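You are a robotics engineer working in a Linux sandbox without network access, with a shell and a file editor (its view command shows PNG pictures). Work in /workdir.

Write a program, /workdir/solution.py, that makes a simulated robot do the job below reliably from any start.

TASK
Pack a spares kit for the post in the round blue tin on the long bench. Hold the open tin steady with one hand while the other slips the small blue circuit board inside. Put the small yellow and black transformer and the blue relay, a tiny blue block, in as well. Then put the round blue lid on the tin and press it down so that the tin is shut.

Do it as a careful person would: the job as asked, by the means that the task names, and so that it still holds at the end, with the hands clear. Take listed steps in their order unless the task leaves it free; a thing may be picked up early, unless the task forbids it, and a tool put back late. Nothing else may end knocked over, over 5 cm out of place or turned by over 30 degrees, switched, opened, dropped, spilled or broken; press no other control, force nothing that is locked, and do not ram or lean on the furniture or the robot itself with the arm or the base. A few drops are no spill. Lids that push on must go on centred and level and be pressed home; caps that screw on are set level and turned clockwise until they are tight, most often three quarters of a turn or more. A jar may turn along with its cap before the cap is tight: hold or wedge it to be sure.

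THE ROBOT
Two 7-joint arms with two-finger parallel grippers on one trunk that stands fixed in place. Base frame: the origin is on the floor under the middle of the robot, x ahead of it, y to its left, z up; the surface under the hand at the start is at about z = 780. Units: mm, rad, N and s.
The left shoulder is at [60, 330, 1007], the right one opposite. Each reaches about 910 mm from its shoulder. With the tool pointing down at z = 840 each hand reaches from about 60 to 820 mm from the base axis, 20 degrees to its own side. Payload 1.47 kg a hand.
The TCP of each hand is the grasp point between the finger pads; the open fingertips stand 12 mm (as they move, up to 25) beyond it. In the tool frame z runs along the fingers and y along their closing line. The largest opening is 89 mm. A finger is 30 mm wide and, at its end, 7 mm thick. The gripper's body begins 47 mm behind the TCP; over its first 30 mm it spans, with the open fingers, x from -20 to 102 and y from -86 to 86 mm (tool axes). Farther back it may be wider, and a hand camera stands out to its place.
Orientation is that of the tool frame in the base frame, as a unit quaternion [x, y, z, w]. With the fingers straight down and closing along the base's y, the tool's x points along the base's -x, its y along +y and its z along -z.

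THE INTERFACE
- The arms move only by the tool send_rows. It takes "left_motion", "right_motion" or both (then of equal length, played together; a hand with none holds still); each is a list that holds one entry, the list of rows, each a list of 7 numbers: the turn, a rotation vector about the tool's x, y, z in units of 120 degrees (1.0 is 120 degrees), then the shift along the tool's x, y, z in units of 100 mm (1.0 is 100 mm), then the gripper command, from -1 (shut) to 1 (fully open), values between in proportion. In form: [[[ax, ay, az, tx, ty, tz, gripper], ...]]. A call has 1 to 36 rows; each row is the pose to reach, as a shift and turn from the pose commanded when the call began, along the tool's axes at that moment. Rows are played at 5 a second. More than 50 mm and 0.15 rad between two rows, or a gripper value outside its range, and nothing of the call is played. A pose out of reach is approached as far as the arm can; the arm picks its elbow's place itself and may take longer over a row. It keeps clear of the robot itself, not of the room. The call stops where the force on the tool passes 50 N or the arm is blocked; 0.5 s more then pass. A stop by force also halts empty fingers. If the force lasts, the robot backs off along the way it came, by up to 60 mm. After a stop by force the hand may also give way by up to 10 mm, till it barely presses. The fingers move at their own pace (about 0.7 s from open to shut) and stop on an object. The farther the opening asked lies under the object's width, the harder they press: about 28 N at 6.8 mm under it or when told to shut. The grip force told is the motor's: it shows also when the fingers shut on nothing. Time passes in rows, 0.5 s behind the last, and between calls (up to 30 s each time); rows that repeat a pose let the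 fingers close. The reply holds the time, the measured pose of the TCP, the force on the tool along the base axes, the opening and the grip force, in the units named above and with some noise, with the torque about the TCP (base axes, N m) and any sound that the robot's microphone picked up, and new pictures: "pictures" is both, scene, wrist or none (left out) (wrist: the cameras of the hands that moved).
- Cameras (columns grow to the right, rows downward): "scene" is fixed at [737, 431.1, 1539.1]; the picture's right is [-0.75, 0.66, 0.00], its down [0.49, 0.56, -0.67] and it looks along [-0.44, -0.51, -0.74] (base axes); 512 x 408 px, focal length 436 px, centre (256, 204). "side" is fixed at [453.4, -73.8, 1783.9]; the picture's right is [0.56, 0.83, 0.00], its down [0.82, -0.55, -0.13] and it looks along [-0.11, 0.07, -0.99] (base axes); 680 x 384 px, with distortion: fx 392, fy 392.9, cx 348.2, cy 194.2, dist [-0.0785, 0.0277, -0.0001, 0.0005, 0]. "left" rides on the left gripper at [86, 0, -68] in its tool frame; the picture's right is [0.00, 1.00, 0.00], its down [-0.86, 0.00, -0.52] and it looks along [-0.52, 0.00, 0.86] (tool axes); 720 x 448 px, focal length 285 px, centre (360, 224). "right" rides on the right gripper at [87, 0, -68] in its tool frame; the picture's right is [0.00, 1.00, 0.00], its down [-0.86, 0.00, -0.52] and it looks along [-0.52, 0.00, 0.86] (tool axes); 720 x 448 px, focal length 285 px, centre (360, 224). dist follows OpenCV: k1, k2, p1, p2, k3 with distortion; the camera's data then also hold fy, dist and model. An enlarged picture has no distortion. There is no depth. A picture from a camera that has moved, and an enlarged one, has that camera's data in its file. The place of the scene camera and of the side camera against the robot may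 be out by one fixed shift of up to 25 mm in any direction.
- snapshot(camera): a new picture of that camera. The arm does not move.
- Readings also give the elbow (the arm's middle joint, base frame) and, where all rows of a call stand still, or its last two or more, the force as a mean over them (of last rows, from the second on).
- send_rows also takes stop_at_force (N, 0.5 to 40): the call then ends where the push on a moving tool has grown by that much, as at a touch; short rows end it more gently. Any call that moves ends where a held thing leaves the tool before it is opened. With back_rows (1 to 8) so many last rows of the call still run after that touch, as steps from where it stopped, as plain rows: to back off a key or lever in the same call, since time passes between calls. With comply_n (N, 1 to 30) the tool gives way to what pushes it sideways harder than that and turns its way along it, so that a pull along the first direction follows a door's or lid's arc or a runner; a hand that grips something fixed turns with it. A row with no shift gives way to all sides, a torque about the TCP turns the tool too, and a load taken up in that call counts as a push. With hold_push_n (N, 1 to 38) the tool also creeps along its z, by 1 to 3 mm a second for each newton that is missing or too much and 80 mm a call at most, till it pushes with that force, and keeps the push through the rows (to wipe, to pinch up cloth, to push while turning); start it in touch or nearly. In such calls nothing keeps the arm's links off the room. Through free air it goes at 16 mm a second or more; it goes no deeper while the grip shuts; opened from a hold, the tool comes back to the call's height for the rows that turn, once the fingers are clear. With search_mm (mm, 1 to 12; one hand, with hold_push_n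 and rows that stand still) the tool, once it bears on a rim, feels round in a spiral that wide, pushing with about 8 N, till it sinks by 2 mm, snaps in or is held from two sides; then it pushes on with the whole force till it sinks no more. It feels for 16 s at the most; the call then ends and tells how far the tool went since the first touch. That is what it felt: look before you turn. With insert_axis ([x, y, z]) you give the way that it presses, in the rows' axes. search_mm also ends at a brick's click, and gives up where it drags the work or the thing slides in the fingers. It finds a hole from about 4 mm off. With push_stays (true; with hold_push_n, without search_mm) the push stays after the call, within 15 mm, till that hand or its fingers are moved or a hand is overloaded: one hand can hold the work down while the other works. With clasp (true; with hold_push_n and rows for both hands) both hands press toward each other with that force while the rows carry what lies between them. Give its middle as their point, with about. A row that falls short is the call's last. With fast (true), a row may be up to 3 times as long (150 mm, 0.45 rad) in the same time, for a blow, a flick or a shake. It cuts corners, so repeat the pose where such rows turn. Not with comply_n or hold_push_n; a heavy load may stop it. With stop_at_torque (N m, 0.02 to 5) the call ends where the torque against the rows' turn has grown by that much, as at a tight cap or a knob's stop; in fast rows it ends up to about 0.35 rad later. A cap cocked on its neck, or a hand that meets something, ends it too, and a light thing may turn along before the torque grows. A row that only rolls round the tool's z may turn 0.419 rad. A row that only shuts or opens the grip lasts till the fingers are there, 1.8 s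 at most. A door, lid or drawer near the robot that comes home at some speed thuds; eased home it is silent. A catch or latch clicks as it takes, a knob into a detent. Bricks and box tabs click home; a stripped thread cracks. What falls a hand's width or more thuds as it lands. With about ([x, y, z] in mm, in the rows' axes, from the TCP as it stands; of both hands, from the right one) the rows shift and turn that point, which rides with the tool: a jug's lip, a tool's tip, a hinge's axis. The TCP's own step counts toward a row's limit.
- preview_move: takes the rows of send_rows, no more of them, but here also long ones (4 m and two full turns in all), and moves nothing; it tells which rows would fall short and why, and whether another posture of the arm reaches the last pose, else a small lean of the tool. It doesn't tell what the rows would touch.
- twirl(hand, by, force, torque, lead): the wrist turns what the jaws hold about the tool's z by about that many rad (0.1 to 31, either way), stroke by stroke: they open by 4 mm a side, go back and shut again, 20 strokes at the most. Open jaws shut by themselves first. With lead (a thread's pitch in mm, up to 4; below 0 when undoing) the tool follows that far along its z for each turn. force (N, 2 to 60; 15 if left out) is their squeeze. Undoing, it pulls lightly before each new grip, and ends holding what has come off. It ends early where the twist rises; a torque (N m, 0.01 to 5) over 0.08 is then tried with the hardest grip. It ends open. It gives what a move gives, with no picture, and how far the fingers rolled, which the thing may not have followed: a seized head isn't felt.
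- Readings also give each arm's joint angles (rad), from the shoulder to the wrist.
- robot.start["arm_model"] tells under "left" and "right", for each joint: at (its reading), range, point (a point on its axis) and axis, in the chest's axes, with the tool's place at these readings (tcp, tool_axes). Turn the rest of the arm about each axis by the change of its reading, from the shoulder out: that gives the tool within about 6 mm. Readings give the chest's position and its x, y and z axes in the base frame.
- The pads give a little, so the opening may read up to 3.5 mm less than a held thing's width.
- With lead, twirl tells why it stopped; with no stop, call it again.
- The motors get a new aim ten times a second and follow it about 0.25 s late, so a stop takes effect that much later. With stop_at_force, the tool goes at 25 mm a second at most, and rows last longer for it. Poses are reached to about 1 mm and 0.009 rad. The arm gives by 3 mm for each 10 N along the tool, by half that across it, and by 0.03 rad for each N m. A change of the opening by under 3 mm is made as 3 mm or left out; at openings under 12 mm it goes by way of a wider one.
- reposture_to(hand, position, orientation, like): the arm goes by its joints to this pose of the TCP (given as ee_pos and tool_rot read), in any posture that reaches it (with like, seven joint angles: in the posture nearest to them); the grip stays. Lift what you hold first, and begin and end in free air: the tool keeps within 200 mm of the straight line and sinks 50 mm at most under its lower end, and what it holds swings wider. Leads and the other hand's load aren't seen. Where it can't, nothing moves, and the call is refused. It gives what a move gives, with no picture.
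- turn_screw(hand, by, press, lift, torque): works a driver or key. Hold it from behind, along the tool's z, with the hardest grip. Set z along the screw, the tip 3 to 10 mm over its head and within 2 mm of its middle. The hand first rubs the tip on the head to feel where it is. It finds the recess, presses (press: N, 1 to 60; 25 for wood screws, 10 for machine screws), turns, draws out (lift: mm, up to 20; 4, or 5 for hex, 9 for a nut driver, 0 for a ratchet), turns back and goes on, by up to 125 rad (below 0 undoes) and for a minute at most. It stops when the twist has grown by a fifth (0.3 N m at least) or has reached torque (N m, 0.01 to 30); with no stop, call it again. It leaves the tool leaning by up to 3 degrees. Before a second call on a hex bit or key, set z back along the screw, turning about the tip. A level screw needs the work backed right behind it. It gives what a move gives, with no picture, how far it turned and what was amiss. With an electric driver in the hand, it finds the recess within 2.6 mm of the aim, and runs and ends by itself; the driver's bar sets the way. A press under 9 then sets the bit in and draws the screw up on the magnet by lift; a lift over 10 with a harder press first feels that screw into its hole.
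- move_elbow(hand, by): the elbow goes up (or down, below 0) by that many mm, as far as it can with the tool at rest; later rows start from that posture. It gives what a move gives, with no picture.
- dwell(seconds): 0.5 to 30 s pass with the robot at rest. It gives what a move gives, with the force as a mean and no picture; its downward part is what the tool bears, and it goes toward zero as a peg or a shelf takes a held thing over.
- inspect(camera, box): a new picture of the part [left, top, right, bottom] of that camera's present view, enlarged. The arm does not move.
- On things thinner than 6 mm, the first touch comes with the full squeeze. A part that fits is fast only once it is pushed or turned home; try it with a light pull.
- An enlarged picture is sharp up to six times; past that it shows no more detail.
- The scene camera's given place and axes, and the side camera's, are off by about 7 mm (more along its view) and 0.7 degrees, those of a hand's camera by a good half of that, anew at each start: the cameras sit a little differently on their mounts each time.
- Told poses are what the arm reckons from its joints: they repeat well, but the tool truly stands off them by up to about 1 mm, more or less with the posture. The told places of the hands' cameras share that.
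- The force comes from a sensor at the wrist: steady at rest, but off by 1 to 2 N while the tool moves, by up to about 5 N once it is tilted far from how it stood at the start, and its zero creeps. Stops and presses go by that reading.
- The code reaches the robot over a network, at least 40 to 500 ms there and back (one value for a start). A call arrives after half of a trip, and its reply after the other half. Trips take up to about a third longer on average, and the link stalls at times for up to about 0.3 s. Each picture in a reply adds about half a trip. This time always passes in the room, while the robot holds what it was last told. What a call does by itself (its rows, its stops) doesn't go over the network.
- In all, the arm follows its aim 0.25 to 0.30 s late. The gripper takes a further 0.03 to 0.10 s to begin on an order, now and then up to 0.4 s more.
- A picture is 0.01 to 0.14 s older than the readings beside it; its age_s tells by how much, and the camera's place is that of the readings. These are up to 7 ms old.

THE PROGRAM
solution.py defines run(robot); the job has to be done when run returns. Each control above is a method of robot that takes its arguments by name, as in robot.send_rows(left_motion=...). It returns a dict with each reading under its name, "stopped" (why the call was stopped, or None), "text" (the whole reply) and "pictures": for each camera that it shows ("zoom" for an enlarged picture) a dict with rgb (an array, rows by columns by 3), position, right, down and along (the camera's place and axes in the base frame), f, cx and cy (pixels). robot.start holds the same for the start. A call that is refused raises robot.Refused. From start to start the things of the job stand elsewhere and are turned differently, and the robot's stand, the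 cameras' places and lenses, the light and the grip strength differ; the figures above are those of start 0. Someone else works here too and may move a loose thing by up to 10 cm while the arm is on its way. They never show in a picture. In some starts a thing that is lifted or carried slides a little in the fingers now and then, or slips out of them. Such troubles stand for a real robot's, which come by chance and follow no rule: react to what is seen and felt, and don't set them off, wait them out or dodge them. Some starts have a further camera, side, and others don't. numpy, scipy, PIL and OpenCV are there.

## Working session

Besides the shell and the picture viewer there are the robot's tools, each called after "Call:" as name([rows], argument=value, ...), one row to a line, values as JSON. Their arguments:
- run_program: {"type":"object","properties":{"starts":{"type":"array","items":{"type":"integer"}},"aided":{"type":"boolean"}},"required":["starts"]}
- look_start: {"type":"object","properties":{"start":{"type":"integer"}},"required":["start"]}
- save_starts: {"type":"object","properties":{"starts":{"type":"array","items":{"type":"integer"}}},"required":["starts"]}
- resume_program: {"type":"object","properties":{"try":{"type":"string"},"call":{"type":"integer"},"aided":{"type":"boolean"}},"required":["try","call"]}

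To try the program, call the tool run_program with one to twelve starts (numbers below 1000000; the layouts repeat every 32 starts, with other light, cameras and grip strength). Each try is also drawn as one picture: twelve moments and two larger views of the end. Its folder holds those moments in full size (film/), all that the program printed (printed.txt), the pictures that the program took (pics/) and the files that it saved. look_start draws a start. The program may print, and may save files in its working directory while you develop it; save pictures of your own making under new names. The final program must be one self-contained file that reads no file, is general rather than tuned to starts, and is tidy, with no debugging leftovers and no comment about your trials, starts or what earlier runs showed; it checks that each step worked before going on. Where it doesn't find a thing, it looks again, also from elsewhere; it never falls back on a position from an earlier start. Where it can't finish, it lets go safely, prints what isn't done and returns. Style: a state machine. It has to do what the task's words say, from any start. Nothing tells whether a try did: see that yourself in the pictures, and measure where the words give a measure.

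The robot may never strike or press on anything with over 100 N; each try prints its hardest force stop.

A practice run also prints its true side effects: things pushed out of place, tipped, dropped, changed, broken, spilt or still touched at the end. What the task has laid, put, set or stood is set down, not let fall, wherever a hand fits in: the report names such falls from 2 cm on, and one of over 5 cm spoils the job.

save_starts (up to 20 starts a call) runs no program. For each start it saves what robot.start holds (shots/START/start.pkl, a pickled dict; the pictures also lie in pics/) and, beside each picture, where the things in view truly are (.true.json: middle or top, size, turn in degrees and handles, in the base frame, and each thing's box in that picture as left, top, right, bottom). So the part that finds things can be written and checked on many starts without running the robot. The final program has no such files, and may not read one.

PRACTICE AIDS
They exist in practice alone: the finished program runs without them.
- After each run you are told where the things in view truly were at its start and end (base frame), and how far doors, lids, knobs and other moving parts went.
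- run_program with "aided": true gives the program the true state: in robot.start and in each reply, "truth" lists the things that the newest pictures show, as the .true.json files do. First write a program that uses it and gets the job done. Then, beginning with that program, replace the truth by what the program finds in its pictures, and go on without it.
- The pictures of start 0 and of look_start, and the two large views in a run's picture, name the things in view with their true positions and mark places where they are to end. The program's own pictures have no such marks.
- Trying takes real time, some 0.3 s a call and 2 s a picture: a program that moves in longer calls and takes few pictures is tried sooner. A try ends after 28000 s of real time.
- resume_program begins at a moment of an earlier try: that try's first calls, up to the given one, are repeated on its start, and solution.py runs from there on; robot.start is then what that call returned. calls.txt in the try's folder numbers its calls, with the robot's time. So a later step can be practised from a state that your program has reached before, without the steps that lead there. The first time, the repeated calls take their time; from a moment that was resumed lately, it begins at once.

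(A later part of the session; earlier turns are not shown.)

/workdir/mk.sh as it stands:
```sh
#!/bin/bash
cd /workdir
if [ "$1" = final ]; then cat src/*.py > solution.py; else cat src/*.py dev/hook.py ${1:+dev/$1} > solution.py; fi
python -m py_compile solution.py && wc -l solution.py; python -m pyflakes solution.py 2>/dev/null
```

```bash
cd /workdir && cat src/d_plan.py src/e_arm.py
```

```text
# ------------------------------------------------------------------- planning

ROLL_LIMIT = np.radians(160)
LEAST_REACH = 190.0             # how near to the shoulder's upright axis the hand can come
HOLD_HEIGHT, HOLD_OPENING = RIM + 3.0, 30.0
WORK_MIDDLE = np.array([550.0, 0.0])
BESIDE_WALL = TIN_RADIUS + 20.0  # the fingers pass the tin at this distance from its middle
HOVER = RIM + 55.0              # an empty hand clears everything on the bench at this height
OVER_ALL = RIM + 135.0          # and at this one also a lid that leans on the tin


def reach_margin(side, position, angles):
    """How much farther the arm could stretch at this pose; below zero it is out of reach."""
    cramped = np.linalg.norm(position[:2] - SHOULDER[side][:2]) < LEAST_REACH
    if cramped or abs(wrap(angles[0] - azimuth(side, position))) > ROLL_LIMIT:
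        return -100.0
    down = tool_axes(*angles)[:, 2]
    wrist = position - 247.0 * down - SHOULDER[side]
    height = wrist @ down
    return 642.0 - float(np.hypot(height, np.linalg.norm(wrist - height * down) - 76.0))


def within_reach(side, position, angles):
    """The position moved toward the shoulder or away from it as far as it takes to reach it."""
    position, outward = np.array(position, float), heading(azimuth(side, position))
    position[:2] += outward * max(LEAST_REACH + 5.0 - np.linalg.norm(position[:2] - SHOULDER[side][:2]), 0.0)
    for _ in range(4):
        position[:2] += outward * min(reach_margin(side, position, angles) - 5.0, 0.0)
    return position


def viewpoint(side, position, yaw):
    """The upright pose nearest to this one that the arm can take over the work area, as position and angles."""
    ahead = azimuth(side, position)
    angles = np.array([ahead + np.clip(wrap(yaw - ahead), -0.97 * ROLL_LIMIT, 0.97 * ROLL_LIMIT), 0.0, 0.0])
    hand = (hand_points(OPEN) @ tool_axes(*angles).T)[:, :2].max(0)
    return within_reach(side, at(np.minimum(position[:2], WORK_AREA[1] - hand), position[2]), angles), angles


def underside(box, spacing=8.0):
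    x, y = (np.linspace(low, high, int(np.ceil((high - low) / spacing)) + 1) for low, high in box[:2])
    return np.array([[a, b, box[2][1]] for a in x for b in y])


@cache
def hand_points(gap):
    fingers, body = hand_boxes(gap)
    return np.concatenate([underside(box) for box in fingers] + [underside(box, 16.0) for box in body])


@dataclass
class Obstacle:
    """A rounded rectangle that stands up to `top`; a hollow one fills everything outside it."""
    xy: np.ndarray
    top: float
    radius: float = 0.0
    half: tuple = (0.0, 0.0)
    yaw: float = 0.0
    hollow: bool = False

    def clearance(self, points):
        """The room that these points keep coming straight down; height is surer and counts more."""
        beyond = np.abs((points[..., :2] - self.xy) @ turn([0, 0, self.yaw])[:2, :2]) - self.half
        distance = np.linalg.norm(np.maximum(beyond, 0), axis=-1) + np.minimum(beyond.max(-1), 0) - self.radius
        return np.maximum(-distance if self.hollow else distance, 2.5 * (points[..., 2] - self.top)).min(-1)


def footprint(part):
    return part.centre + underside([(-half, half) for half in part.size / 2 * [1, 1, -1]]) @ turn([0, 0, part.yaw]).T


def part_obstacle(part):
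    if part.name == "pot":
        return Obstacle(part.xy, part.base + part.size[2], part.size[0] / 2 + 4)
    pins = 5.0 if part.name == "relay" else 0.0
    return Obstacle(part.xy, part.base + part.size[2], 0.0, (part.size[0] / 2 + pins, part.size[1] / 2), part.yaw)


def hand_obstacles(position, yaw, gap):
    fingers, body = hand_boxes(gap)
    return [Obstacle((position + tool_axes(yaw) @ np.mean(box, 1))[:2], position[2] - box[2][0], 0.0,
                     tuple(np.ptp(box[:2], axis=1) / 2), yaw) for box in fingers + body]


def clearance(points, obstacles):
    return np.min([obstacle.clearance(points) for obstacle in obstacles] + [np.full(points.shape[:-2], 99.0)], 0)


@dataclass
class Grasp:
    side: str
    position: np.ndarray
    angles: np.ndarray
    opening: float
    width: float
    load: np.ndarray            # points of the held thing's underside, in the tool frame
    score: float = 0.0
    room: float = 0.0           # least clearance of the open hand on its way down
    awkward: bool = False       # too far off centre or too tilted to set the part in the tin

    @property
    def hang(self):
        """How far the load hangs below the TCP."""
        return float(-(self.load @ tool_axes(*self.angles)[2]).min())

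    @property
    def reach_gain(self):
        """How much farther down the fingertips reach once they have closed on the thing."""
        return tip_length(self.width) - tip_length(self.opening)

    def resembles(self, other):
        return (self.side == other.side and np.linalg.norm(self.position - other.position) < 6
                and np.abs(wrap(self.angles - other.angles)).max() < 0.15)

    def points(self, gap):
        return np.concatenate([hand_points(gap), self.load])


def plan_grasp(side, part, obstacles, failed=()):
    """The way of taking a part that leaves the hand most room and hasn't failed; None if it is out of reach."""
    thin = part.name == "board"                                 # its edge is taken right down on the bench
    lifts = [0.0] if thin else [0.4 * part.size[2], 0.2 * part.size[2]]
    overhang = 7.0 if part.name == "transformer" else 0.0       # lets it go nearer to the tin's wall
    bottom, options = footprint(part), []
    for quarter, pitch, slide in product(range(4), np.radians([0, 12, 24]), range(-35, 36, 7)):
        length, width = part.size[quarter % 2], part.size[1 - quarter % 2]
        if width > OPEN - 15 or abs(slide) > 0.36 * length:
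            continue
        angles = np.array([part.yaw + quarter * np.pi / 2, pitch, 0.0])
        axes = tool_axes(*angles)
        for lift, spare in product(lifts, (20, 14, 9)):
            tips = at(part.xy + slide * heading(angles[0]), part.base + max(lift, 15 * np.sin(pitch) + 2 * (not thin)))
            position = tips - tip_length(width) * axes[:, 2]
            if reach_margin(side, at(position, HOVER), angles) < 0:
                continue
            grasp = Grasp(side, position, angles, width + spare, width, (bottom - position) @ axes,
                          awkward=pitch > 0 or abs(slide) > 10)
            lowest = position - thin * grasp.reach_gain * UP
            hand = lowest + hand_points(grasp.opening) @ axes.T
            grasp.room = float(clearance(hand, obstacles))
            grasp.score = (min(grasp.room, 12.0) / 2 + min(grasp.room, spare / 2) - 0.1 * abs(abs(slide) - overhang)
                           - 10 * pitch - 5 * grasp.awkward - 4 * (width > length) - 0.5 * (lift != lifts[0])
                           - 0.5 * abs(wrap(angles[0] - azimuth(side, position)))
                           - 0.2 * max((hand[:, :2] - WORK_AREA[1]).max(), 0.0)
                           - 4 * sum(map(grasp.resembles, failed)))
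            options.append(grasp)
    return max(options, key=lambda grasp: grasp.score, default=None)


def knob_grasp(side, centre, axis, yaw):
    """The lid's knob, taken along the lid's axis."""
    height = LID_TOP + 3.0 + tip_length(KNOB_WIDTH)
    angles = tool_angles(tilt_onto(axis) @ tool_axes(yaw))
    return Grasp(side, centre + height * axis, angles, 50.0, KNOB_WIDTH, ring((0, 0), LID_RADIUS, height, 24))


def plan_touch(side, board, obstacles):
    """The shut fingertips laid on the middle of the board, turned so as to leave the hand most room."""
    position, options = at(board.xy, board.base + board.size[2] - 3 + tip_length(0.0)), []
    for swing in np.radians(np.arange(-150, 151, 15)):
        angles = np.array([azimuth(side, position) + swing, 0.0, 0.0])
        room = clearance(position + hand_points(0.0) @ tool_axes(*angles).T, obstacles)
        load = (footprint(board) - position) @ tool_axes(*angles)
        options.append(Grasp(side, position, angles, 0.0, 0.0, load, min(room, 8.0) - abs(swing)))
    return max(options, key=lambda touch: touch.score)


def plan_shift(grasp, obstacles, front, goal=WORK_MIDDLE, sliding=False):
    """Tool position that brings a thing into the open: a little way off, near the goal and beyond x = `front`."""
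    shifts = np.array([at(distance * heading(angle), 0) for distance in (30, 60, 90, 120)
                       for angle in np.radians(np.arange(0, 360, 20))])
    positions = grasp.position + shifts
    points = grasp.position + grasp.points(grasp.opening) @ tool_axes(*grasp.angles).T
    room = clearance(points + shifts[:, None], obstacles)
    for share in (0.2, 0.4, 0.6, 0.8) if sliding else ():
        room += 3 * np.minimum(clearance(points + share * shifts[:, None], obstacles), 0.0)
    upright = [azimuth(grasp.side, grasp.position), 0.0, 0.0]
    reach = np.array([reach_margin(grasp.side, at(position, HOVER), upright) for position in positions])
    middles = (positions + tool_axes(*grasp.angles) @ grasp.load.mean(0))[:, :2]
    astray = np.linalg.norm(middles - goal, axis=1) + 20 * np.maximum(front - middles[:, 0], 0.0)
    return positions[np.argmax(np.minimum(room, 35.0) + np.minimum(reach, 25.0) - 0.1 * astray)]


def plan_hold(side, tin, obstacles, keep_from):
    """Where on the rim a hand pinches the tin's wall: on its own side and away from `keep_from`."""
    between = heading(azimuth(side, tin)) - heading(azimuth(OTHER[side], tin))
    own_side = bearing(-between)
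    best = None
    for swing, camera in product(np.radians(np.arange(-60, 61, 6)), (np.pi / 2, -np.pi / 2)):
        position = at(tin + WALL_RADIUS * heading(own_side + swing), HOLD_HEIGHT)
        angles = np.array([own_side + swing + camera, 0.0, 0.0])
        points = position + hand_points(HOLD_OPENING) @ tool_axes(*angles).T
        apart = np.linalg.norm(points[:, :2] - keep_from, axis=1).min()
        score = min(clearance(points, obstacles), 15.0) + 0.1 * min(apart, 190.0) - 6 * abs(swing)
        if reach_margin(side, at(position, HOVER), angles) > 0 and (best is None or score > best.score):
            best = Grasp(side, position, angles, HOLD_OPENING, 5.0, np.zeros((1, 3)), score)
    return best


def plan_setting(grasp, tin, obstacles):
    """Tool pose for setting a held part on the tin's floor, off the middle so as to leave room."""
    obstacles = obstacles + [Obstacle(tin, RIM, TIN_INNER, hollow=True)]
    points = grasp.points(grasp.width + RELEASE)
    shifts = np.array([[x, y, 0.0] for x in range(-56, 57, 4) for y in (-8, -4, 0, 4, 8)])
    middle = at(tin, TIN_FLOOR + grasp.hang)
    best = (-np.inf, None, None)
    for swing in np.radians(np.arange(-150, 151, 10)):
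        angles = np.array([azimuth(grasp.side, tin) + swing, 0.0, 0.0])
        axes = tool_axes(*angles)
        positions = middle + shifts @ axes.T
        room = clearance(positions[:, None] + points @ axes.T, obstacles)
        outward = np.linalg.norm(shifts[:, :2] + grasp.load[:, :2].mean(0), axis=1)
        scores = np.minimum(room, 8.0) + 0.05 * np.minimum(room, 20.0) + 0.05 * outward - 0.2 * abs(swing)
        for index in np.argsort(-scores)[:8]:
            if scores[index] > best[0] and reach_margin(grasp.side, positions[index] + 150 * UP, angles) > 0:
                best = (scores[index], positions[index], angles)
    return best[1:]


def plan_sweep(side, tin, way, obstacles):
    """Poses that lead the shut fingertips past the tin's outside in direction `way`, toward the freer side."""
    middle = at(tin + BESIDE_WALL * heading(way), BENCH + 36 + tip_length(0.0))
    angles = np.array([way + np.pi * (abs(wrap(way - azimuth(side, middle))) > np.pi / 2), 0.0, 0.0])
    angles[0] = azimuth(side, middle) + wrap(angles[0] - azimuth(side, middle))
    hand = hand_points(0.0) @ tool_axes(*angles).T

    def free(position):
        return clearance(position + hand, obstacles) > 5 and reach_margin(side, at(position, HOVER), angles) > 0

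    def landing_room(along):
        landing = middle + 130 * along
        return min(clearance(ring(landing, 50, BENCH, 24), obstacles), 20.0) + 0.2 * landing[0]

    along = max((at(heading(way + sense * np.pi / 2), 0) for sense in (1, -1)), key=landing_room)
    behind, beyond = (list(takewhile(free, middle + sense * np.arange(5, 90, 10)[:, None] * along)) for sense in (-1, 1))
    return [np.append(position, angles) for position in behind[::-1] + beyond]


# --------------------------------------------------------------------- motion

PARK = {"left": np.array([270.0, 330.0, 1100.0]), "right": np.array([260.0, -480.0, 1100.0])}
ELBOW_PLAY = 50.0


class Setback(Exception):
    """A step didn't work; the message says how, and the cost how much patience that uses up."""

    def __init__(self, message, cost=1.0):
        super().__init__(message)
        self.cost = cost


class Link:
    """Passes calls on to the robot and listens to the sounds in its replies."""

    def __init__(self, robot):
        self.robot = robot
        self.snapped = False            # whether the lid was last heard to snap on rather than pop off

    def call(self, control, **arguments):
        try:
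            reply = getattr(self.robot, control)(**arguments)
        except self.robot.Refused as refusal:
            raise Setback(f"{control} was refused: {refusal}") from refusal
        for sound in re.findall(r"snap|pop", str(reply.get("heard", ""))):
            self.snapped = sound == "snap"
        return reply


class Arm:
    """One arm with its hand and camera.  A pose is a position followed by the angles of `tool_axes`."""

    def __init__(self, link, side):
        self.link, self.side = link, side
        self.mount = np.zeros(6)
        self.held = None                # the grasp with which it carries something
        self._read(link.robot.start)
        self.aim = np.append(self.position, self.angles)    # the commanded pose, from which rows count
        self.opening = self.gap

    def _read(self, reply):
        self.position = np.array(reply[f"{self.side}_ee_pos"], float)
        self.axes = Rotation.from_quat(reply[f"{self.side}_tool_rot"]).as_matrix()
        self.force = np.array(reply[f"{self.side}_force"], float)
        self.gap = float(reply[f"{self.side}_finger_gap"])
        self.angles = tool_angles(self.axes)
        self.joints = list(reply[f"{self.side}_joint angles"])
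        wrist = azimuth(self.side, self.position) + SIDE[self.side] * self.joints[6]
        self.angles[0] = wrist + wrap(self.angles[0] - wrist)
        self.elbow = np.array(reply[f"{self.side}_elbow"], float) - SHOULDER[self.side]
        return reply

    def look(self):
        picture = self.link.call("snapshot", camera=self.side)["pictures"][self.side]
        return View(picture, self.mount, self.position, self.axes, self.gap)

    def rest(self):
        """Stand still for a moment; returns the upward force on the tool."""
        self._read(self.link.call("dwell", seconds=0.5))
        return self.force[2]

    def play(self, poses, touch=None, loaded=False, push=None):
        """Run through poses, bearing down with a force of `push`.  Returns whether a force of `touch` ended that early.

        The commanded pose is not told, so it is reckoned along, and drawn toward
        the measured one unless the arm is `loaded` and gives.
        """
        for first in range(0, len(poses), 20):
            batch, frame = poses[first:first + 20], tool_axes(*self.aim[3:])
            rows = [[*Rotation.from_matrix(frame.T @ tool_axes(*pose[3:])).as_rotvec() / np.radians(120),
                     *(pose[:3] - self.aim[:3]) @ frame / 100, np.clip(2 * self.opening / OPEN - 1, -1, 1)]
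                    for pose in batch]
            request = {f"{self.side}_motion": [np.array(rows).tolist()], "stop_at_force": touch, "hold_push_n": push}
            reply = self.link.call("send_rows", **{key: value for key, value in request.items() if value})
            stopped = self._read(reply)["stopped"]
            miss = np.append(self.position - batch[-1][:3], wrap(self.angles - batch[-1][3:]))
            kept = 0.0 if stopped or push else 1.0 if loaded else 0.7 * (np.linalg.norm(miss[:3]) < 2.5)
            self.aim = np.append(self.position, self.angles) - kept * miss
            if self.held and self.gap < self.held.width / 2:
                raise Setback("it slipped out of the fingers")
            if stopped and "left the tool" in stopped:
                return self.move(poses[-1][:3], poses[-1][3:], 10.0, touch)
            if stopped and touch:
                return True
            if stopped:
                raise Setback(f"the {self.side} arm was stopped: {stopped}")
        return False

    def move(self, position, angles=None, pace=40.0, touch=None):
        """Go in a straight line, `pace` mm a row.  Returns whether a touch ended the move."""
        goal = np.append(position, self.aim[3:] if angles is None else angles)
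        if angles is not None:
            ahead = azimuth(self.side, position)
            goal[3] = ahead + wrap(goal[3] - ahead)
        way = goal - self.aim
        count = int(max(np.linalg.norm(way[:3]) / pace, np.abs(way[3:]).sum() / 0.13)) + 1
        touched = self.play(np.linspace(self.aim, goal, count + 1)[1:], touch)
        if not touched and np.linalg.norm(position - self.position) > 12:
            self.bend_elbow()
            raise Setback(f"the {self.side} arm fell short")
        return touched

    def bend_elbow(self):
        """Draw up and in an arm that has been stretched straight; rows alone don't bend it again."""
        if abs(self.joints[3]) < 0.3:
            position = within_reach(self.side, at(self.position, max(self.position[2], self.safe_height)), self.angles)
            position[:2] -= 15 * heading(azimuth(self.side, position))
            self._settle("reposture_to", position=position.tolist(), like=self.joints,
                         orientation=Rotation.from_matrix(self.axes).as_quat().tolist())

    def _settle(self, control, **arguments):
        """Call a control that chooses its own way, and count on from where the hand then stands."""
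        self._read(self.link.call(control, hand=self.side, **arguments))
        self.aim = np.append(self.position, self.angles)

    def nudge(self, up):
        """Move the commanded pose up or down while the hand may be bearing on something."""
        self.play(np.linspace(self.aim, self.aim + [0, 0, up, 0, 0, 0], int(abs(up) / 2) + 2)[1:], loaded=True)

    def rise(self, height):
        if self.aim[2] < height - 3:
            self.move(at(self.aim, height), pace=20.0)

    def travel(self, position, angles, opening=None):
        """Go to a pose above the things on the bench, first rising clear of them."""
        self.rise(self.safe_height)
        if opening is not None:
            self.opening = opening
        self.move(position, angles, 30.0 if self.held else 40.0)
        self.raise_elbow()
        if np.linalg.norm(position - self.position) > 2.5:
            self.move(position, angles)

    def raise_elbow(self):
        """Bring back up an elbow that has sagged outward, before the forearm can reach anything beside the arm."""
        outward = heading(azimuth(self.side, self.position) + SIDE[self.side] * np.pi / 2)
        if self.elbow[:2] @ outward > ELBOW_PLAY:
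            self._settle("move_elbow", by=300)

    @property
    def safe_height(self):
        return HOVER + (self.held.hang - 15.0 if self.held else 0.0)

    def lower(self, position, angles, touch=4.0):
        """Come straight down, ready to stop at a touch.  Returns whether there was one."""
        return self.move(position, angles, 5.0, touch)

    def feel_down(self, expected, angles, touch=3.0):
        """Come down gently on what should be met at the expected position; returns how much higher it was."""
        if not self.lower(expected + 8 * UP, angles):
            self.move(expected - 7 * UP, angles, 1.2, touch)
        return self.position[2] - expected[2]

    def set_fingers(self, opening):
        self.opening = opening
        self.play([self.aim] * 3, loaded=True)

    def let_go(self):
        self.held = None
        self.set_fingers(min(self.gap + RELEASE, OPEN))

    def park(self):
        if np.linalg.norm(PARK[self.side] - self.position) > 10:
            self.rise(HOVER)
            if reach_margin(self.side, at(self.aim, OVER_ALL), self.aim[3:]) > 0:
                self.rise(OVER_ALL)
            self.travel(PARK[self.side], [0.0, 0.0, 0.0], OPEN)
```

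```bash
cd /workdir && sed -n 1,330p src/f_job.py
```

```text
# -------------------------------------------------------------- state machine

PACKING_ORDER = ("board", "transformer", "relay")
GOOD_MATCH = {"board": 0.41, "transformer": 0.53, "relay": 0.56, "pot": 0.55, "black block": 0.6}
# Places to look from (x, y to the arm's own side, z) and the camera's side in degrees.
OUTLOOKS = [((420, 150, 1120), 180), ((580, 100, 1080), 0), ((450, 230, 1100), -90), ((600, 160, 1020), 90),
            ((330, 60, 1080), 0), ((560, 0, 1000), -100)]
LOOK_HEIGHT = RIM + 105.0       # from here a camera sees the tin's whole rim and floor
HOOK_TILT, HOOK_LEAD, HOOK_DEPTH, HOOK_PULL = np.radians(6), 7.0, 6.0, 5.0
DRAG_PRESS, FIRM_PRESS, HARDEST_PRESS = 5.0, 15.0, 45.0
MOST_SETBACKS = 24


class Job:
    """Each state is a method that does one step, checks it and returns the next state."""

    def __init__(self, robot):
        self.link = Link(robot)
        self.arms = {side: Arm(self.link, side) for side in SIDE}
        self.worker = None              # the arm at work
        self.calibrated = set()
        self.tin = self.lid = None      # their middles
        self.lid_home = None            # where the lid lay on the bench
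        self.loose = {}                 # parts on the bench and the pot, by name
        self.packed = {}                # parts in the tin, placed relative to its middle
        self.tumbled = set()            # parts that may lie on another side
        self.doubted = []               # sightings that a closer look did not bear out
        self.failed = []                # grasps that didn't work
        self.task = None                # name of what is being moved
        self.grasp = self.hold = None
        self.fall = None                # where the part in work left the fingers
        self.dragged = False            # whether the board was slid since the last try at a grasp
        self.pressed = self.shut = False
        self.setbacks = 0

    def run(self):
        state = self.start
        while state:
            try:
                state = state()
            except Setback as trouble:
                self.setbacks += trouble.cost
                print(f"{state.__name__} ({self.task}): {trouble}")
                if state == self.finish and self.setbacks > 1.5 * MOST_SETBACKS:
                    break
                state = self.recover if self.setbacks <= MOST_SETBACKS else self.finish
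        self.report()

    def report(self):
        undone = [f"the {name} is not in the tin" for name in PACKING_ORDER if name not in self.packed]
        undone += [] if self.shut else ["the tin is not shut"]
        print("Not done: " + "; ".join(undone) + "." if undone else "The kit is packed and the tin is shut.")

    # ---- what is known about the bench

    @property
    def due(self):
        return next((name for name in PACKING_ORDER if name not in self.packed), "lid")

    def rests(self, name):
        return (UPRIGHT,) + (TOPPLED[name] if name in self.tumbled else ())

    def bench_pixels(self, view):
        known = view.clear.copy()
        if self.tin is not None:
            paint(known, view.project(drum(self.tin, TIN_RADIUS + 3, BENCH, RIM + 2)), 0.0)
        if self.lid is not None:
            paint(known, view.project(drum(self.lid, LID_RADIUS + 3, BENCH, BENCH + 16)), 0.0)
        return known

    def convincing(self, part):
        doubt = any(old.name == part.name and np.linalg.norm(old.xy - part.xy) < 30 for old in self.doubted)
        return part.match > GOOD_MATCH[part.name] + 0.15 * doubt

    def observe(self, view):
        """Bring up to date whatever a view shows; returns the names of what was seen."""
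        seen = set()
        tin, lid = None if self.hold else find_tin(view), find_lid(view)
        if tin:
            self.tin = tin.xy
            seen.add("tin")
        if lid is not None:
            self.lid = self.lid_home = lid
            seen.add("lid")
        known = self.bench_pixels(view)
        for name in ("pot",) + tuple(name for name in PACKING_ORDER if name not in self.packed):
            old, new = self.loose.get(name), find_part(view, name, known, BENCH, self.rests(name))
            if new and self.convincing(new):
                gone = old and np.all(view.sample(known, view.project(old.corners())) > 0.5)
                if not old or gone or new.match > old.match or np.linalg.norm(new.xy - old.xy) < 25:
                    self.loose[name] = new
                    seen.add(name)
                paint(known, view.project(new.corners(1.0)), 0.0)
            elif old and name == "pot":
                paint(known, view.project(old.corners(3.0)), 0.0)
        return seen

    def spot(self, arm, name, poses):
        """Look from these poses until a thing has been seen.  Returns whether it was."""
        for pose in poses:
            self.make_room(arm)
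            arm.travel(*pose, OPEN)
            if name in self.observe(arm.look()):
                return True
        return False

    def search(self, name):
        """Look all over the bench with both hands until a thing has been seen.  Returns whether it was."""
        for (place, yaw), side in product(OUTLOOKS, SIDE):
            pose = viewpoint(side, np.multiply(place, [1, SIDE[side], 1]), np.radians(yaw) * SIDE[side])
            if self.spot(self.arms[side], name, [pose]):
                return True
            self.tumbled |= {name} & set(PACKING_ORDER)
        return False

    def locate(self, name):
        if not self.search(name):
            raise Setback(f"could not find the {name}", cost=MOST_SETBACKS / 3)

    def along_wall(self, arm, xy):
        """Viewpoints from which the tin does not hide what lies beside it at this place."""
        way = bearing(xy - self.tin)
        place = self.tin + max(np.linalg.norm(xy - self.tin), BESIDE_WALL) * heading(way)
        return [viewpoint(arm.side, at(place, HOVER + 30), way + sense * np.pi / 2) for sense in (1, -1)]

    def obstacles(self, without=None):
        things = [part_obstacle(part) for name, part in self.loose.items() if name != without]
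        if without != "tin" and self.tin is not None:
            things.append(Obstacle(self.tin, RIM, TIN_RADIUS))
        if without != "lid" and self.lid is not None:
            things += [Obstacle(self.lid, BENCH + LID_TOP, LID_RADIUS),
                       Obstacle(self.lid, BENCH + KNOB_TOP, KNOB_WIDTH / 2)]
        return things

    def holder_obstacles(self):
        return hand_obstacles(self.hold.position, self.hold.angles[0], self.hold.width) if self.hold else []

    def make_room(self, arm):
        """Park the other hand, unless it is holding the tin."""
        if not self.hold:
            self.arms[OTHER[arm.side]].park()

    def call_arm(self, *places):
        """Put to work the arm that best reaches all these places."""
        def least_reach(side):
            return min(reach_margin(side, at(xy, HOVER + 30), [azimuth(side, xy), 0, 0]) for xy in places)

        self.worker = self.arms[max(SIDE, key=least_reach)]
        self.make_room(self.worker)
        self.worker.opening = OPEN
        return self.worker

    def look_at_tin(self, arm, swing=0.0, height=LOOK_HEIGHT):
        """Look into the tin from above, following it if it has been moved.  Returns the view and the rim."""
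        for attempt in range(3):
            yaw = azimuth(arm.side, self.tin) + (swing if attempt < 2 else swing / 2 + 1.0)
            arm.travel(*viewpoint(arm.side, at(self.tin, height + 40 * (attempt == 2)), yaw))
            view = arm.look()
            rim = find_tin(view)
            if rim:
                moved, self.tin = np.linalg.norm(rim.xy - self.tin), rim.xy
                if moved < 30 or attempt == 2:
                    return view, rim
        self.tin = None
        raise Setback("the tin is not where it was")

    @staticmethod
    def look_down(arm, xy, swing):
        """A view of a place from high up, with the camera well to one side of it."""
        yaw = azimuth(arm.side, xy) + swing
        arm.travel(*viewpoint(arm.side, at(xy + 30 * heading(yaw), OVER_ALL + 70), yaw))
        return arm.look()

    def contents(self, view, names, carried=None):
        """Which of these parts the view shows inside the tin."""
        known = np.zeros_like(view.clear)
        paint(known, view.project(ring(self.tin, TIN_INNER, RIM)), 1.0)
        known *= view.clear
        if carried is not None:
            paint(known, view.project(carried), 0.0)
        found = {}
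        for name in names:
            fits = [find_part(view, name, known, TIN_FLOOR, (UPRIGHT,) + TOPPLED[name])]
            if name == "transformer":
                fits.append(find_part(view, "black block", known, TIN_FLOOR))
            for part in filter(None, fits):
                if part.match > 0.8 * GOOD_MATCH[part.name] and np.linalg.norm(part.xy - self.tin) < TIN_INNER:
                    found[name] = replace(part, xy=part.xy - self.tin)
                    paint(known, view.project(part.corners()), 0.0)
                    break
        return found

    def count(self, arm):
        """Look into the tin from up to three sides for the packed parts and the one in work; returns what showed."""
        names, found = [*self.packed, self.task], {}
        arm.opening = OPEN
        for swing in (0.0, 2.1, -2.1):
            if len(found) < len(names):
                found.update(self.contents(self.look_at_tin(arm, swing)[0], names))
        return found

    # ---- getting ready

    def start(self):
        for arm in self.arms.values():
            self.observe(arm.look())
        return self.choose

    def choose(self):
        """Go on with the first thing that isn't done."""
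        if self.tin is None:
            self.locate("tin")
        if len(self.calibrated) < 2:
            return self.calibrate
        self.task = self.due
        if self.task == "lid":
            return self.pick_lid
        return self.plan_part if self.task in self.loose else self.seek_part

    def calibrate(self):
        """Find how a camera sits on its mount from views of the rim, and test that on one more."""
        arm = self.arms[next(side for side in SIDE if side not in self.calibrated)]
        self.task = f"{arm.side} camera"
        self.make_room(arm)
        arm.opening = OPEN
        sense = np.sign(wrap(arm.angles[0] - azimuth(arm.side, arm.position))) or 1.0
        views, rims = zip(*[self.look_at_tin(arm, sense * np.radians(swing), RIM + height)
                            for swing, height in ((110, 135), (0, 135), (-110, 135), (-55, 65))])
        mount, middle, scatter = solve_mount(views, rims)
        if scatter > 0.7:
            raise Setback("the views of the tin disagree")
        arm.mount = mount
        if np.linalg.norm(self.look_at_tin(arm)[1].xy - middle) > 2.5:
            raise Setback("the tin moved while it was measured")
        self.calibrated.add(arm.side)
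        arm.travel(*viewpoint(arm.side, [540, 120 * SIDE[arm.side], 1080], 0.0))
        self.observe(arm.look())
        return self.choose

    # ---- the parts

    def seek_part(self):
        """Search for the part that is due, first where it fell.  A board that leans on the tin can't be told."""
        if self.fall is not None:
            arm = self.call_arm(self.fall)
            if self.spot(arm, self.task, self.along_wall(arm, self.fall)):
                return self.plan_part
            if self.task == "board" and np.linalg.norm(self.fall - self.tin) < TIN_RADIUS + 70:
                return self.plan_part if self.search("board") else self.sweep_wall
        self.locate(self.task)
        return self.plan_part

    def sweep_wall(self):
        """Brush the shut fingertips past the tin where the board fell, so that it lies down flat."""
        arm = self.call_arm(self.fall, self.tin)
        self.observe(self.look_at_tin(arm)[0])
        poses = plan_sweep(arm.side, self.tin, bearing(self.fall - self.tin), self.obstacles("tin"))
        self.fall = None
        if poses:
            arm.travel(at(poses[0], HOVER), poses[0][3:], 0.0)
            if not arm.lower(*np.split(poses[0], 2)):
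                arm.play(poses[1:], 6.0)
            arm.rise(HOVER)
        return self.seek_part

    def best_grasp(self, name):
        """Which hand takes a part and how, with room for the other to hold the tin if it is the board."""
        part, options = self.loose[name], []
        for side in SIDE:
            obstacles = self.obstacles(name)
            merit = 0.3 * min(reach_margin(side, at(self.tin, HOVER + 20), [azimuth(side, self.tin), 0, 0]), 0.0)
            if name == "board":
                hold = plan_hold(OTHER[side], self.tin, self.obstacles("tin"), part.xy)
                if not hold:
                    continue
                obstacles += hand_obstacles(hold.position, hold.angles[0], hold.width)
                line = np.linspace(SHOULDER[side][:2], part.xy, 40)
                merit += 0.05 * min(np.linalg.norm(line - hold.position[:2], axis=1).min(), 220.0)
            grasp = plan_grasp(side, part, obstacles, self.failed)
            if grasp:
                options.append((merit + grasp.score + 0.003 * reach_margin(side, grasp.position, grasp.angles), grasp))
        return max(options, key=lambda option: option[0])[1] if options else None

    def plan_part(self):
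        """Choose the grasp.  Where the fingers have no room, a neighbour is moved or the board slid out first."""
        self.grasp = self.best_grasp(self.task)
        if not self.grasp:
            del self.loose[self.task]
            raise Setback("it is out of reach")
        if self.grasp.room < 2.0:
            for name in set(self.loose) & set(PACKING_ORDER) - {self.task}:
                near = part_obstacle(self.loose[name]).clearance(self.loose[self.task].corners()) < 40
                grasp = near and self.best_grasp(name)
                if grasp and grasp.room > self.grasp.room + 1.0:
                    self.task, self.grasp = name, grasp
                    break
        self.worker = self.arms[self.grasp.side]
        if self.task != "board":
            return self.pick_part
        misses = sum(np.linalg.norm(grasp.position - self.grasp.position) < 50 for grasp in self.failed)
        if (self.grasp.room < 0 or misses >= 3) and not self.dragged:
            return self.drag_board
        return self.pick_part if self.grasp.awkward else self.hold_tin

    def drag_board(self):
        """Lay the shut fingertips on the board where it is hemmed in, and slide it into the open."""
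        arm, board = self.worker, self.sight(self.worker, "board")
        touch = plan_touch(arm.side, board, self.obstacles("board"))
        goal = plan_shift(touch, self.obstacles("board"), self.tin[0], sliding=True)
        self.dragged = True
        arm.travel(at(touch.position, HOVER), touch.angles, 0.0)
        if arm.feel_down(touch.position, touch.angles) > 20:
            raise Setback("the fingers met something above it")
        way = np.linspace(arm.aim, np.append(at(goal, arm.aim[2]), touch.angles), 17)
        arm.play([arm.aim] * 3 + list(way), push=DRAG_PRESS)
        arm.rise(HOVER)
        self.grasp = replace(touch, position=goal)
        self.loose["board"] = replace(board, xy=goal[:2])
        if np.linalg.norm(self.sight(arm, "board").xy - board.xy) < 10:
            raise Setback("it did not slide")
        return self.choose

    def hold_tin(self):
        """Pinch the tin's wall with the free hand, and see where that has drawn the tin."""
        arm = self.arms[OTHER[self.grasp.side]]
        self.make_room(arm)
        self.observe(self.look_at_tin(arm)[0])
        hold = plan_hold(arm.side, self.tin, self.obstacles("tin"), self.loose["board"].xy)
```

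```bash
cd /workdir && sed -n 330,640p src/f_job.py; cat dev/hook.py; cat dev/k1.py dev/k3.py
```

```text
        hold = plan_hold(arm.side, self.tin, self.obstacles("tin"), self.loose["board"].xy)
        if not hold:
            raise Setback("the tin is out of reach")
        arm.travel(at(hold.position, HOVER), hold.angles, hold.opening)
        if arm.lower(hold.position, hold.angles):
            raise Setback("a finger met something above the rim")
        arm.set_fingers(0.0)
        self.hold = hold
        self.check_hold()
        return self.pick_part

    def check_hold(self):
        holder = self.arms[self.hold.side]
        holder.rest()
        if not 1.0 < holder.gap < 9.0:
            raise Setback("the tin's wall is not between the fingers")
        middle = find_held_tin(holder.look(), self.tin)
        if middle is None:
            raise Setback("the tin is not held where it should be")
        self.tin = middle

    def pick_part(self):
        """Look from above the part, come down round it, look again, and close if it still lies there."""
        arm, name = self.worker, self.task
        for _ in range(5):
            before, part = self.loose[name], self.sight(arm, name)
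            grasp = plan_grasp(arm.side, part, self.obstacles(name) + self.holder_obstacles(), self.failed)
            if not grasp:
                raise Setback("it is out of this hand's reach")
            self.grasp = grasp
            if np.linalg.norm(part.xy - before.xy) > 20:
                continue
            self.dragged = False
            blocked = self.reach_round(arm, grasp, name == "board")
            if self.still_lies(arm.look(), part):
                self.close_on(arm, grasp, blocked)
                del self.loose[name]
                self.fall = None
                ready = name == self.due and not grasp.awkward and (self.hold or name != "board")
                return self.place_part if ready else self.shift_part
        raise Setback("it keeps showing somewhere else")

    def sight(self, arm, name):
        """See a part from close by: from above its grasp, else along the tin's wall, else from its flanks."""
        part = self.loose[name]
        if not self.spot(arm, name, [(at(self.grasp.position, HOVER), self.grasp.angles)]):
            self.release_tin()
            flanks = [viewpoint(arm.side, at(part.xy + 70 * heading(flank), HOVER), flank)
                      for flank in (part.yaw + np.pi / 2, part.yaw - np.pi / 2)]
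            if not self.spot(arm, name, self.along_wall(arm, part.xy) + flanks):
                self.doubted.append(self.loose.pop(name))
                raise Setback("it is not where it was seen")
        return self.loose[name]

    def still_lies(self, view, part):
        """Whether a view bears out a part's place, or at least shows it nowhere else."""
        again = fit_part(view, self.bench_pixels(view), part)
        if again.match < GOOD_MATCH[part.name] or np.linalg.norm(again.xy - part.xy) > 6:
            self.observe(view)
        return np.linalg.norm(self.loose[part.name].xy - part.xy) < 6

    @staticmethod
    def reach_round(arm, grasp, thin=False):
        """Come down to a grasp; for a thin edge, feel for the bench.  Returns whether something was in the way."""
        arm.travel(at(grasp.position, HOVER), grasp.angles, grasp.opening)
        if not thin:
            return arm.lower(grasp.position, grasp.angles) and arm.position[2] > grasp.position[2] + 3
        higher = arm.feel_down(grasp.position - grasp.reach_gain * UP, grasp.angles)
        arm.nudge(grasp.reach_gain - 0.5)
        return higher > 4

    def close_on(self, arm, grasp, blocked):
        if not blocked:
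            arm.set_fingers(max(grasp.width - 11, 0.0))
        widths = [width for width in PART_SIZE.get(self.task, [grasp.width]) if width - 6 < arm.gap < width + 7]
        if blocked or not widths or arm.gap < arm.opening + 2:
            self.failed.append(grasp)
            arm.set_fingers(grasp.opening)
            raise Setback("a finger met something on the way down" if blocked else "the fingers did not close on it")
        grasp.width = min(widths, key=lambda width: abs(width - arm.gap - 1))
        arm.held, arm.opening = grasp, 0.0

    def shift_part(self):
        """Set the part down in the open, where it is easy to take."""
        arm = self.worker
        self.grasp.position = plan_shift(self.grasp, self.obstacles() + self.holder_obstacles(), self.tin[0])
        self.put_back(arm)
        self.observe(arm.look())
        self.release_tin()
        return self.choose

    def place_part(self):
        arm, grasp = self.worker, self.grasp
        arm.rise(arm.safe_height)
        if self.hold:
            self.check_hold()
        else:
            view, _ = self.look_at_tin(arm)
            carried = arm.position + np.concatenate([grasp.load * 1.2, grasp.load * [1.3, 1.3, -0.3]]) @ arm.axes.T
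            self.packed.update(self.contents(view, list(self.packed), carried))
        inside = [part_obstacle(replace(part, xy=part.xy + self.tin)) for part in self.packed.values()]
        position, angles = plan_setting(grasp, self.tin, inside + self.holder_obstacles())
        if position is None:
            raise Setback("the tin is out of this hand's reach")
        above = at(position, arm.safe_height)
        if self.hold:
            away = at(0.8 * (self.tin - self.hold.position[:2]), 0)
            arm.travel(within_reach(arm.side, above + away, angles), angles)
        arm.travel(above, angles)
        if arm.feel_down(position, angles) > 18:
            raise Setback("it met something above the tin's floor")
        arm.let_go()
        arm.rise(HOVER + 10)
        if self.hold:
            arm.move(within_reach(arm.side, arm.position + away, angles))
            self.release_tin()
        return self.check_part

    def release_tin(self):
        if self.hold:
            holder, self.hold = self.arms[self.hold.side], None
            holder.set_fingers(HOLD_OPENING)
            holder.park()

    def check_part(self):
        """Count what is in the tin.  An earlier part that doesn't show is covered, unless it turns up on the bench."""
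        self.fall, found = None, self.count(self.worker)
        self.packed.update(found)
        if self.task not in found:
            raise Setback("it does not show in the tin")
        for name in [name for name in self.packed if name not in found]:
            part = self.packed.pop(name)
            if not self.search(name):
                self.packed[name] = part
        return self.choose

    # ---- the lid

    def pick_lid(self):
        if self.lid is None:
            self.locate("lid")
        arm = self.call_arm(self.lid, self.tin)
        self.look_at_tin(arm)
        yaw = azimuth(arm.side, self.tin)
        for _ in range(3):
            arm.travel(*viewpoint(arm.side, at(self.lid, HOVER + 20), yaw))
            before, found = self.lid, find_lid(arm.look())
            if found is None:
                raise Setback("it is not where it was seen")
            self.lid = self.lid_home = found
            if np.linalg.norm(found - before) < 25:
                break
        self.grasp = knob_grasp(arm.side, at(self.lid, BENCH), UP, yaw)
        self.close_on(arm, self.grasp, self.reach_round(arm, self.grasp))
        return self.fit_lid

    @staticmethod
    def lid_in_hand(arm):
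        """The middle of the held lid's lower edge and its axis, in the tool frame."""
        middle = arm.held.load.mean(0)
        centre, axis, support = trace_lid([arm.look()], arm.position + arm.axes @ middle)
        return ((centre - arm.position) @ arm.axes, axis @ arm.axes) if support > 0.15 else (middle, -UP)

    def fit_lid(self):
        """Hook the tilted lid's low edge over the wall, draw it against the wall, level it and lower it."""
        arm, angles = self.worker, self.grasp.angles
        self.pressed = False
        arm.travel(at(self.tin, arm.safe_height), angles)
        middle, axis = self.lid_in_hand(arm)
        level = tilt_onto(tool_axes(*angles) @ axis).T @ tool_axes(*angles)
        low_side = at(heading(angles[0] - np.pi / 2), 0)

        def pose(lead, height, tilt):
            tilted = turn(np.cross(UP, low_side) * tilt)
            low_point = at(self.tin, RIM + height) + (lead + LID_RADIUS) * low_side
            return np.append(low_point - tilted @ (LID_RADIUS * low_side + level @ middle), tool_angles(tilted @ level))

        def sweep(start, end, count):
            return [pose(*values) for values in np.linspace(start, end, count + 1)[1:]]

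        poised, dipped = (HOOK_LEAD, 14.0, HOOK_TILT), (HOOK_LEAD, -HOOK_DEPTH, HOOK_TILT)
        hooked, levelled = (-HOOK_PULL, -HOOK_DEPTH, HOOK_TILT), (-HOOK_PULL, -HOOK_DEPTH, 0.0)
        eased = (1.5 - HOOK_PULL, -HOOK_DEPTH - 2, 0.0)
        seated = pose(eased[0], LID_SEAT - RIM, 0.0)
        touched = (arm.lower(*np.split(pose(*poised), 2)) or arm.play(sweep(poised, dipped, 8), 4.0)
                   or arm.play(sweep(dipped, hooked, 6), 10.0)
                   or arm.play(sweep(hooked, levelled, 7) + [pose(*eased)], 10.0)
                   or arm.move(seated[:3] - 6 * UP, seated[3:], 1.0, 4.0))
        if not self.link.snapped and (not touched or arm.position[2] > seated[2] + 8):
            raise Setback("it did not go over the rim")
        self.lid = (arm.position + arm.axes @ middle)[:2]
        arm.held = None
        arm.set_fingers(45.0)
        return self.press_lid

    def press_lid(self):
        """Press on the knob with shut fingertips, harder and harder until the lid snaps home."""
        arm, angles = self.worker, [azimuth(self.worker.side, self.lid), 0.0, 0.0]
        knob = at(self.lid, LID_SEAT + KNOB_TOP + tip_length(0.0))
        arm.travel(knob + 16 * UP, angles)
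        arm.set_fingers(0.0)
        unloaded = arm.rest()
        self.pressed = True
        if abs(arm.feel_down(knob, angles)) > 5:
            raise Setback("the knob is not at the height of a seated lid")
        touch = arm.aim[2]
        for _ in range(12):
            missing = (FIRM_PRESS if self.link.snapped else HARDEST_PRESS) - (arm.rest() - unloaded)
            if missing < 1.5:
                break
            arm.nudge(-0.3 * min(missing, 12.0))
        arm.nudge(touch + 5 - arm.aim[2])
        if not self.link.snapped:
            raise Setback("it did not snap home")
        return self.check_lid

    def check_lid(self):
        """See from two sides how the lid lies, and go on from there."""
        arm = self.call_arm(self.lid)
        for _ in range(3):
            views = [self.look_down(arm, self.lid, swing) for swing in (1.2, -1.2)]
            centre, axis, support = find_tilted_lid(views)
            if support < 0.3:
                self.locate("lid")
                continue
            moved, self.lid = np.linalg.norm(centre[:2] - self.lid), centre[:2]
            if moved < 50:
                break
        else:
            raise Setback("it does not show clearly")
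        level = slope(axis) < np.radians(3)
        if self.link.snapped or level and abs(centre[2] - LID_SEAT) < 5 and not self.pressed:
            self.shut = self.pressed and self.link.snapped
            return self.finish if self.shut else self.press_lid
        if level and abs(centre[2] - BENCH) < 7:
            return self.choose
        self.grasp = knob_grasp(arm.side, centre, axis, azimuth(arm.side, centre))
        return self.shift_lid

    def shift_lid(self):
        """Take a lid that lies askew off the tin and lay it on the bench again."""
        arm, grasp = self.worker, self.grasp
        start = grasp.position - 50 * tool_axes(*grasp.angles)[:, 2]
        arm.travel(at(start, OVER_ALL + 40), grasp.angles, grasp.opening)
        self.close_on(arm, grasp, arm.lower(start, grasp.angles) or arm.lower(grasp.position, grasp.angles))
        height = arm.safe_height
        arm.held = knob_grasp(arm.side, at(self.lid_home, BENCH), UP, azimuth(arm.side, self.lid_home))
        arm.held.position = plan_shift(arm.held, self.obstacles("lid"), min(self.tin[0], self.lid_home[0]),
                                       self.lid_home)
        arm.rise(height)
        arm.move(at(arm.aim, height), arm.held.angles)
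        self.put_back(arm)
        self.lid = arm.position[:2]
        return self.check_lid

    # ---- setbacks and the end

    @staticmethod
    def put_back(arm):
        """Set down on the bench what a hand carries, at the place of its grasp."""
        grasp = arm.held
        arm.travel(at(grasp.position, arm.safe_height), grasp.angles)
        arm.feel_down(grasp.position, grasp.angles)
        arm.let_go()
        arm.rise(max(HOVER, arm.aim[2] + 30))

    def free_hands(self):
        try:
            for arm in self.arms.values():
                if self.hold and arm.side == self.hold.side:
                    continue
                if arm.held:
                    if arm.gap > arm.held.width / 2:
                        self.put_back(arm)
                    else:
                        self.fall = (arm.position + arm.axes @ arm.held.load.mean(0))[:2]
                    arm.held = None
                    if self.task == "lid":
                        self.lid = arm.position[:2]
                arm.park()
        finally:
            self.release_tin()

    def recover(self):
        """Let go of everything and see afresh where things are."""
        self.free_hands()
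        if self.task == "lid" and self.lid is not None:
            return self.check_lid
        self.locate("tin")
        if self.task in PACKING_ORDER and self.task not in self.packed:
            self.tumbled.add(self.task)
            if self.task not in self.loose and self.task in self.count(self.call_arm(self.tin)):
                return self.check_part
        return self.choose

    def finish(self):
        self.free_hands()
        return None


def run(robot):
    Job(robot).run()


# ======== dev hook
import pickle as _pk, time as _tm, traceback as _tb
np.set_printoptions(precision=1,suppress=True,linewidth=220)
class _Proxy:
    def __init__(s,r): s._r=r; s.log=[]; s.T={}; s.f=open('dbg.txt','w'); s.state=''; s.job=None; s.n=0; s.st=dict(r.start); s._t(r.start)
    def _t(s,r):
        for t in r.get('truth') or []:
            if t['centre'][2]!=806 or t['centre'][1]>-450: s.T[t['name']]=t
    def say(s,*a): print(*a,file=s.f,flush=True)
    def __getattr__(s,k):
        a=getattr(s._r,k)
        if k in('start','Refused'): return a
        def call(**kw):
            r0=a(**kw); s._t(r0); s.n+=1; s.st.pop('heard',0); s.st.pop('stopped',0); s.st.update(r0); r=s.st
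            hs=[h for h in SIDE if h+'_motion' in kw or h in(kw.get('camera'),kw.get('hand'))] or [s.job.grasp.side if s.job.grasp else 'left']
            h=hs[0]; ang=np.degrees(tool_angles(Rotation.from_quat(r[h+'_tool_rot']).as_matrix()))
            s.say(f"{s.n:3d} {r['clock']:.1f} {k[:5]} {h[0]} n{len(kw.get(h+'_motion',[[]])[0])} f{kw.get('stop_at_force')} p{np.array(r[h+'_ee_pos'])} a{ang} F{np.array(r[h+'_force'])} g{r[h+'_finger_gap']}",('ELBOW',np.array(r[h+'_joint angles'])[:3],r[h+'_elbow']) if k=='move_elbow' else '',r.get('heard',''),r.get('stopped') or '')
            if k=='snapshot':
                s.log.append(dict(tag=s.state,n=s.n,cam=h,pic=r['pictures'][h],mount=s.job.arms[h].mount.copy(),st={k:v for k,v in r.items() if k not in('pictures','arm_model')}))
                if r.get('truth'): s.say('      truth',[(t['name'][:7],t['centre'],t['yaw'],t['tilt']) for t in r['truth'] if t['name'] in('timing board','transformer','relay','biscuit tin','lid') and t['centre'][1]>-450])
            return r0
        return call
def run(robot):
    p=_Proxy(robot); job=p.job=Job(p); g=globals()
    def wrapstate(name):
        f=getattr(job,name)
        def w(*a,**k):
            p.state=name; p.say('==',name,job.task)
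            try: return f(*a,**k)
            except Setback as e: p.say('!! SETBACK',e); raise
        w.__name__=name; setattr(job,name,w)
    for n in 'start choose calibrate seek_part sweep_wall drag_board hold_tin plan_part pick_part shift_part place_part check_part pick_lid fit_lid press_lid check_lid shift_lid recover finish'.split():
        if hasattr(job,n): wrapstate(n)
    def short(x):
        if isinstance(x,Part): return f"{x.name} {x.xy} yaw{np.degrees(x.yaw)%360:.0f} m{x.match:.2f} s{x.seen:.2f} size{x.size}"
        if isinstance(x,Rim): return f"{x.xy} s{x.support:.2f}"
        if isinstance(x,float): return f'{x:.2f}'
        if isinstance(x,Grasp): return f"{x.side} {x.position} {np.degrees(x.angles)} op{x.opening} w{x.width} sc{x.score:.1f} room{x.room:.1f} awk{x.awkward}"
        if isinstance(x,tuple): return ' '.join(short(y) for y in x)
        if isinstance(x,np.ndarray): return np.array2string(x,precision=3 if np.abs(x).max()<=1 else 1)
        return str(x)
    def trace(name):
        f=g[name]
        def w(*a,**k):
            r=f(*a,**k)
            if r is not None: p.say('      ',name,short(r))
            return r
        g[name]=w
    for n in 'find_tin find_held_tin find_lid find_part find_tilted_lid solve_mount plan_grasp plan_hold plan_setting plan_shift plan_touch'.split(): trace(n)
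    lih=job.lid_in_hand
    def lih2(arm):
        r=lih(arm); p.say('       lid_in_hand',short(r)); return r
    job.lid_in_hand=lih2
    if 'EXTRA' in g: g['EXTRA'](job,p)
    try: job.run()
    except Exception: _tb.print_exc(); p.say(_tb.format_exc())
    _pk.dump(p.log,open('log.pkl','wb'))

# experiment: skip the parts, and lay the lid askew near the tin several times to exercise the lid recovery
MOST_SETBACKS=30
def EXTRA(job,p):
    rng=np.random.default_rng(int(abs(job.arms['left'].position[0]*10)))
    todo=[25,60,105,140,180]; rng.shuffle(todo); todo=todo[:4]
    fit=job.fit_lid
    def fit_lid():
        if not todo: return fit()
        arm=job.worker; d=todo.pop(); way=job.lid_home-job.tin; way=heading(np.arctan2(way[1],way[0])+rng.uniform(-.3,.3))
        arm.travel(at(job.tin+d*way,arm.safe_height),job.grasp.angles)
        p.say('== DROP',d); arm.opening=60; h=arm.held; arm.held=None; arm.play([arm.aim]*3); arm.set_fingers(0); arm.held=h
        raise Setback('test drop')
    job.fit_lid=fit_lid

# experiment: let each part fall a few times on its way to the tin, to exercise the recovery
MOST_SETBACKS=20
def EXTRA(job,p):
    rng=np.random.default_rng(int(abs(job.arms['left'].position[0]*10))+SEED)
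    left={'board':3,'transformer':2,'relay':2}
    place=job.place_part
    def place_part():
        if not left[job.task]: return place()
        left[job.task]-=1
        arm=job.arms[job.grasp.side]; arm.rise(arm.safe_height)
        way=arm.position[:2]-job.tin; far=np.linalg.norm(way); way/=far
        d=min(far,rng.uniform(85,135) if rng.random()<.7 else rng.uniform(135,220))
        arm.travel(at(job.tin+d*way,arm.safe_height),job.grasp.angles)
        p.say('== DROP',d); arm.opening=OPEN; h=arm.held; arm.held=None; arm.play([arm.aim]*3); arm.set_fingers(0); arm.held=h
        raise Setback('test drop',0.01)
    job.place_part=place_part
SEED=0
```

```bash
cd /workdir && cp -r src dev/src_v4 && ./mk.sh k3.py
```

```text
1663 solution.py
```

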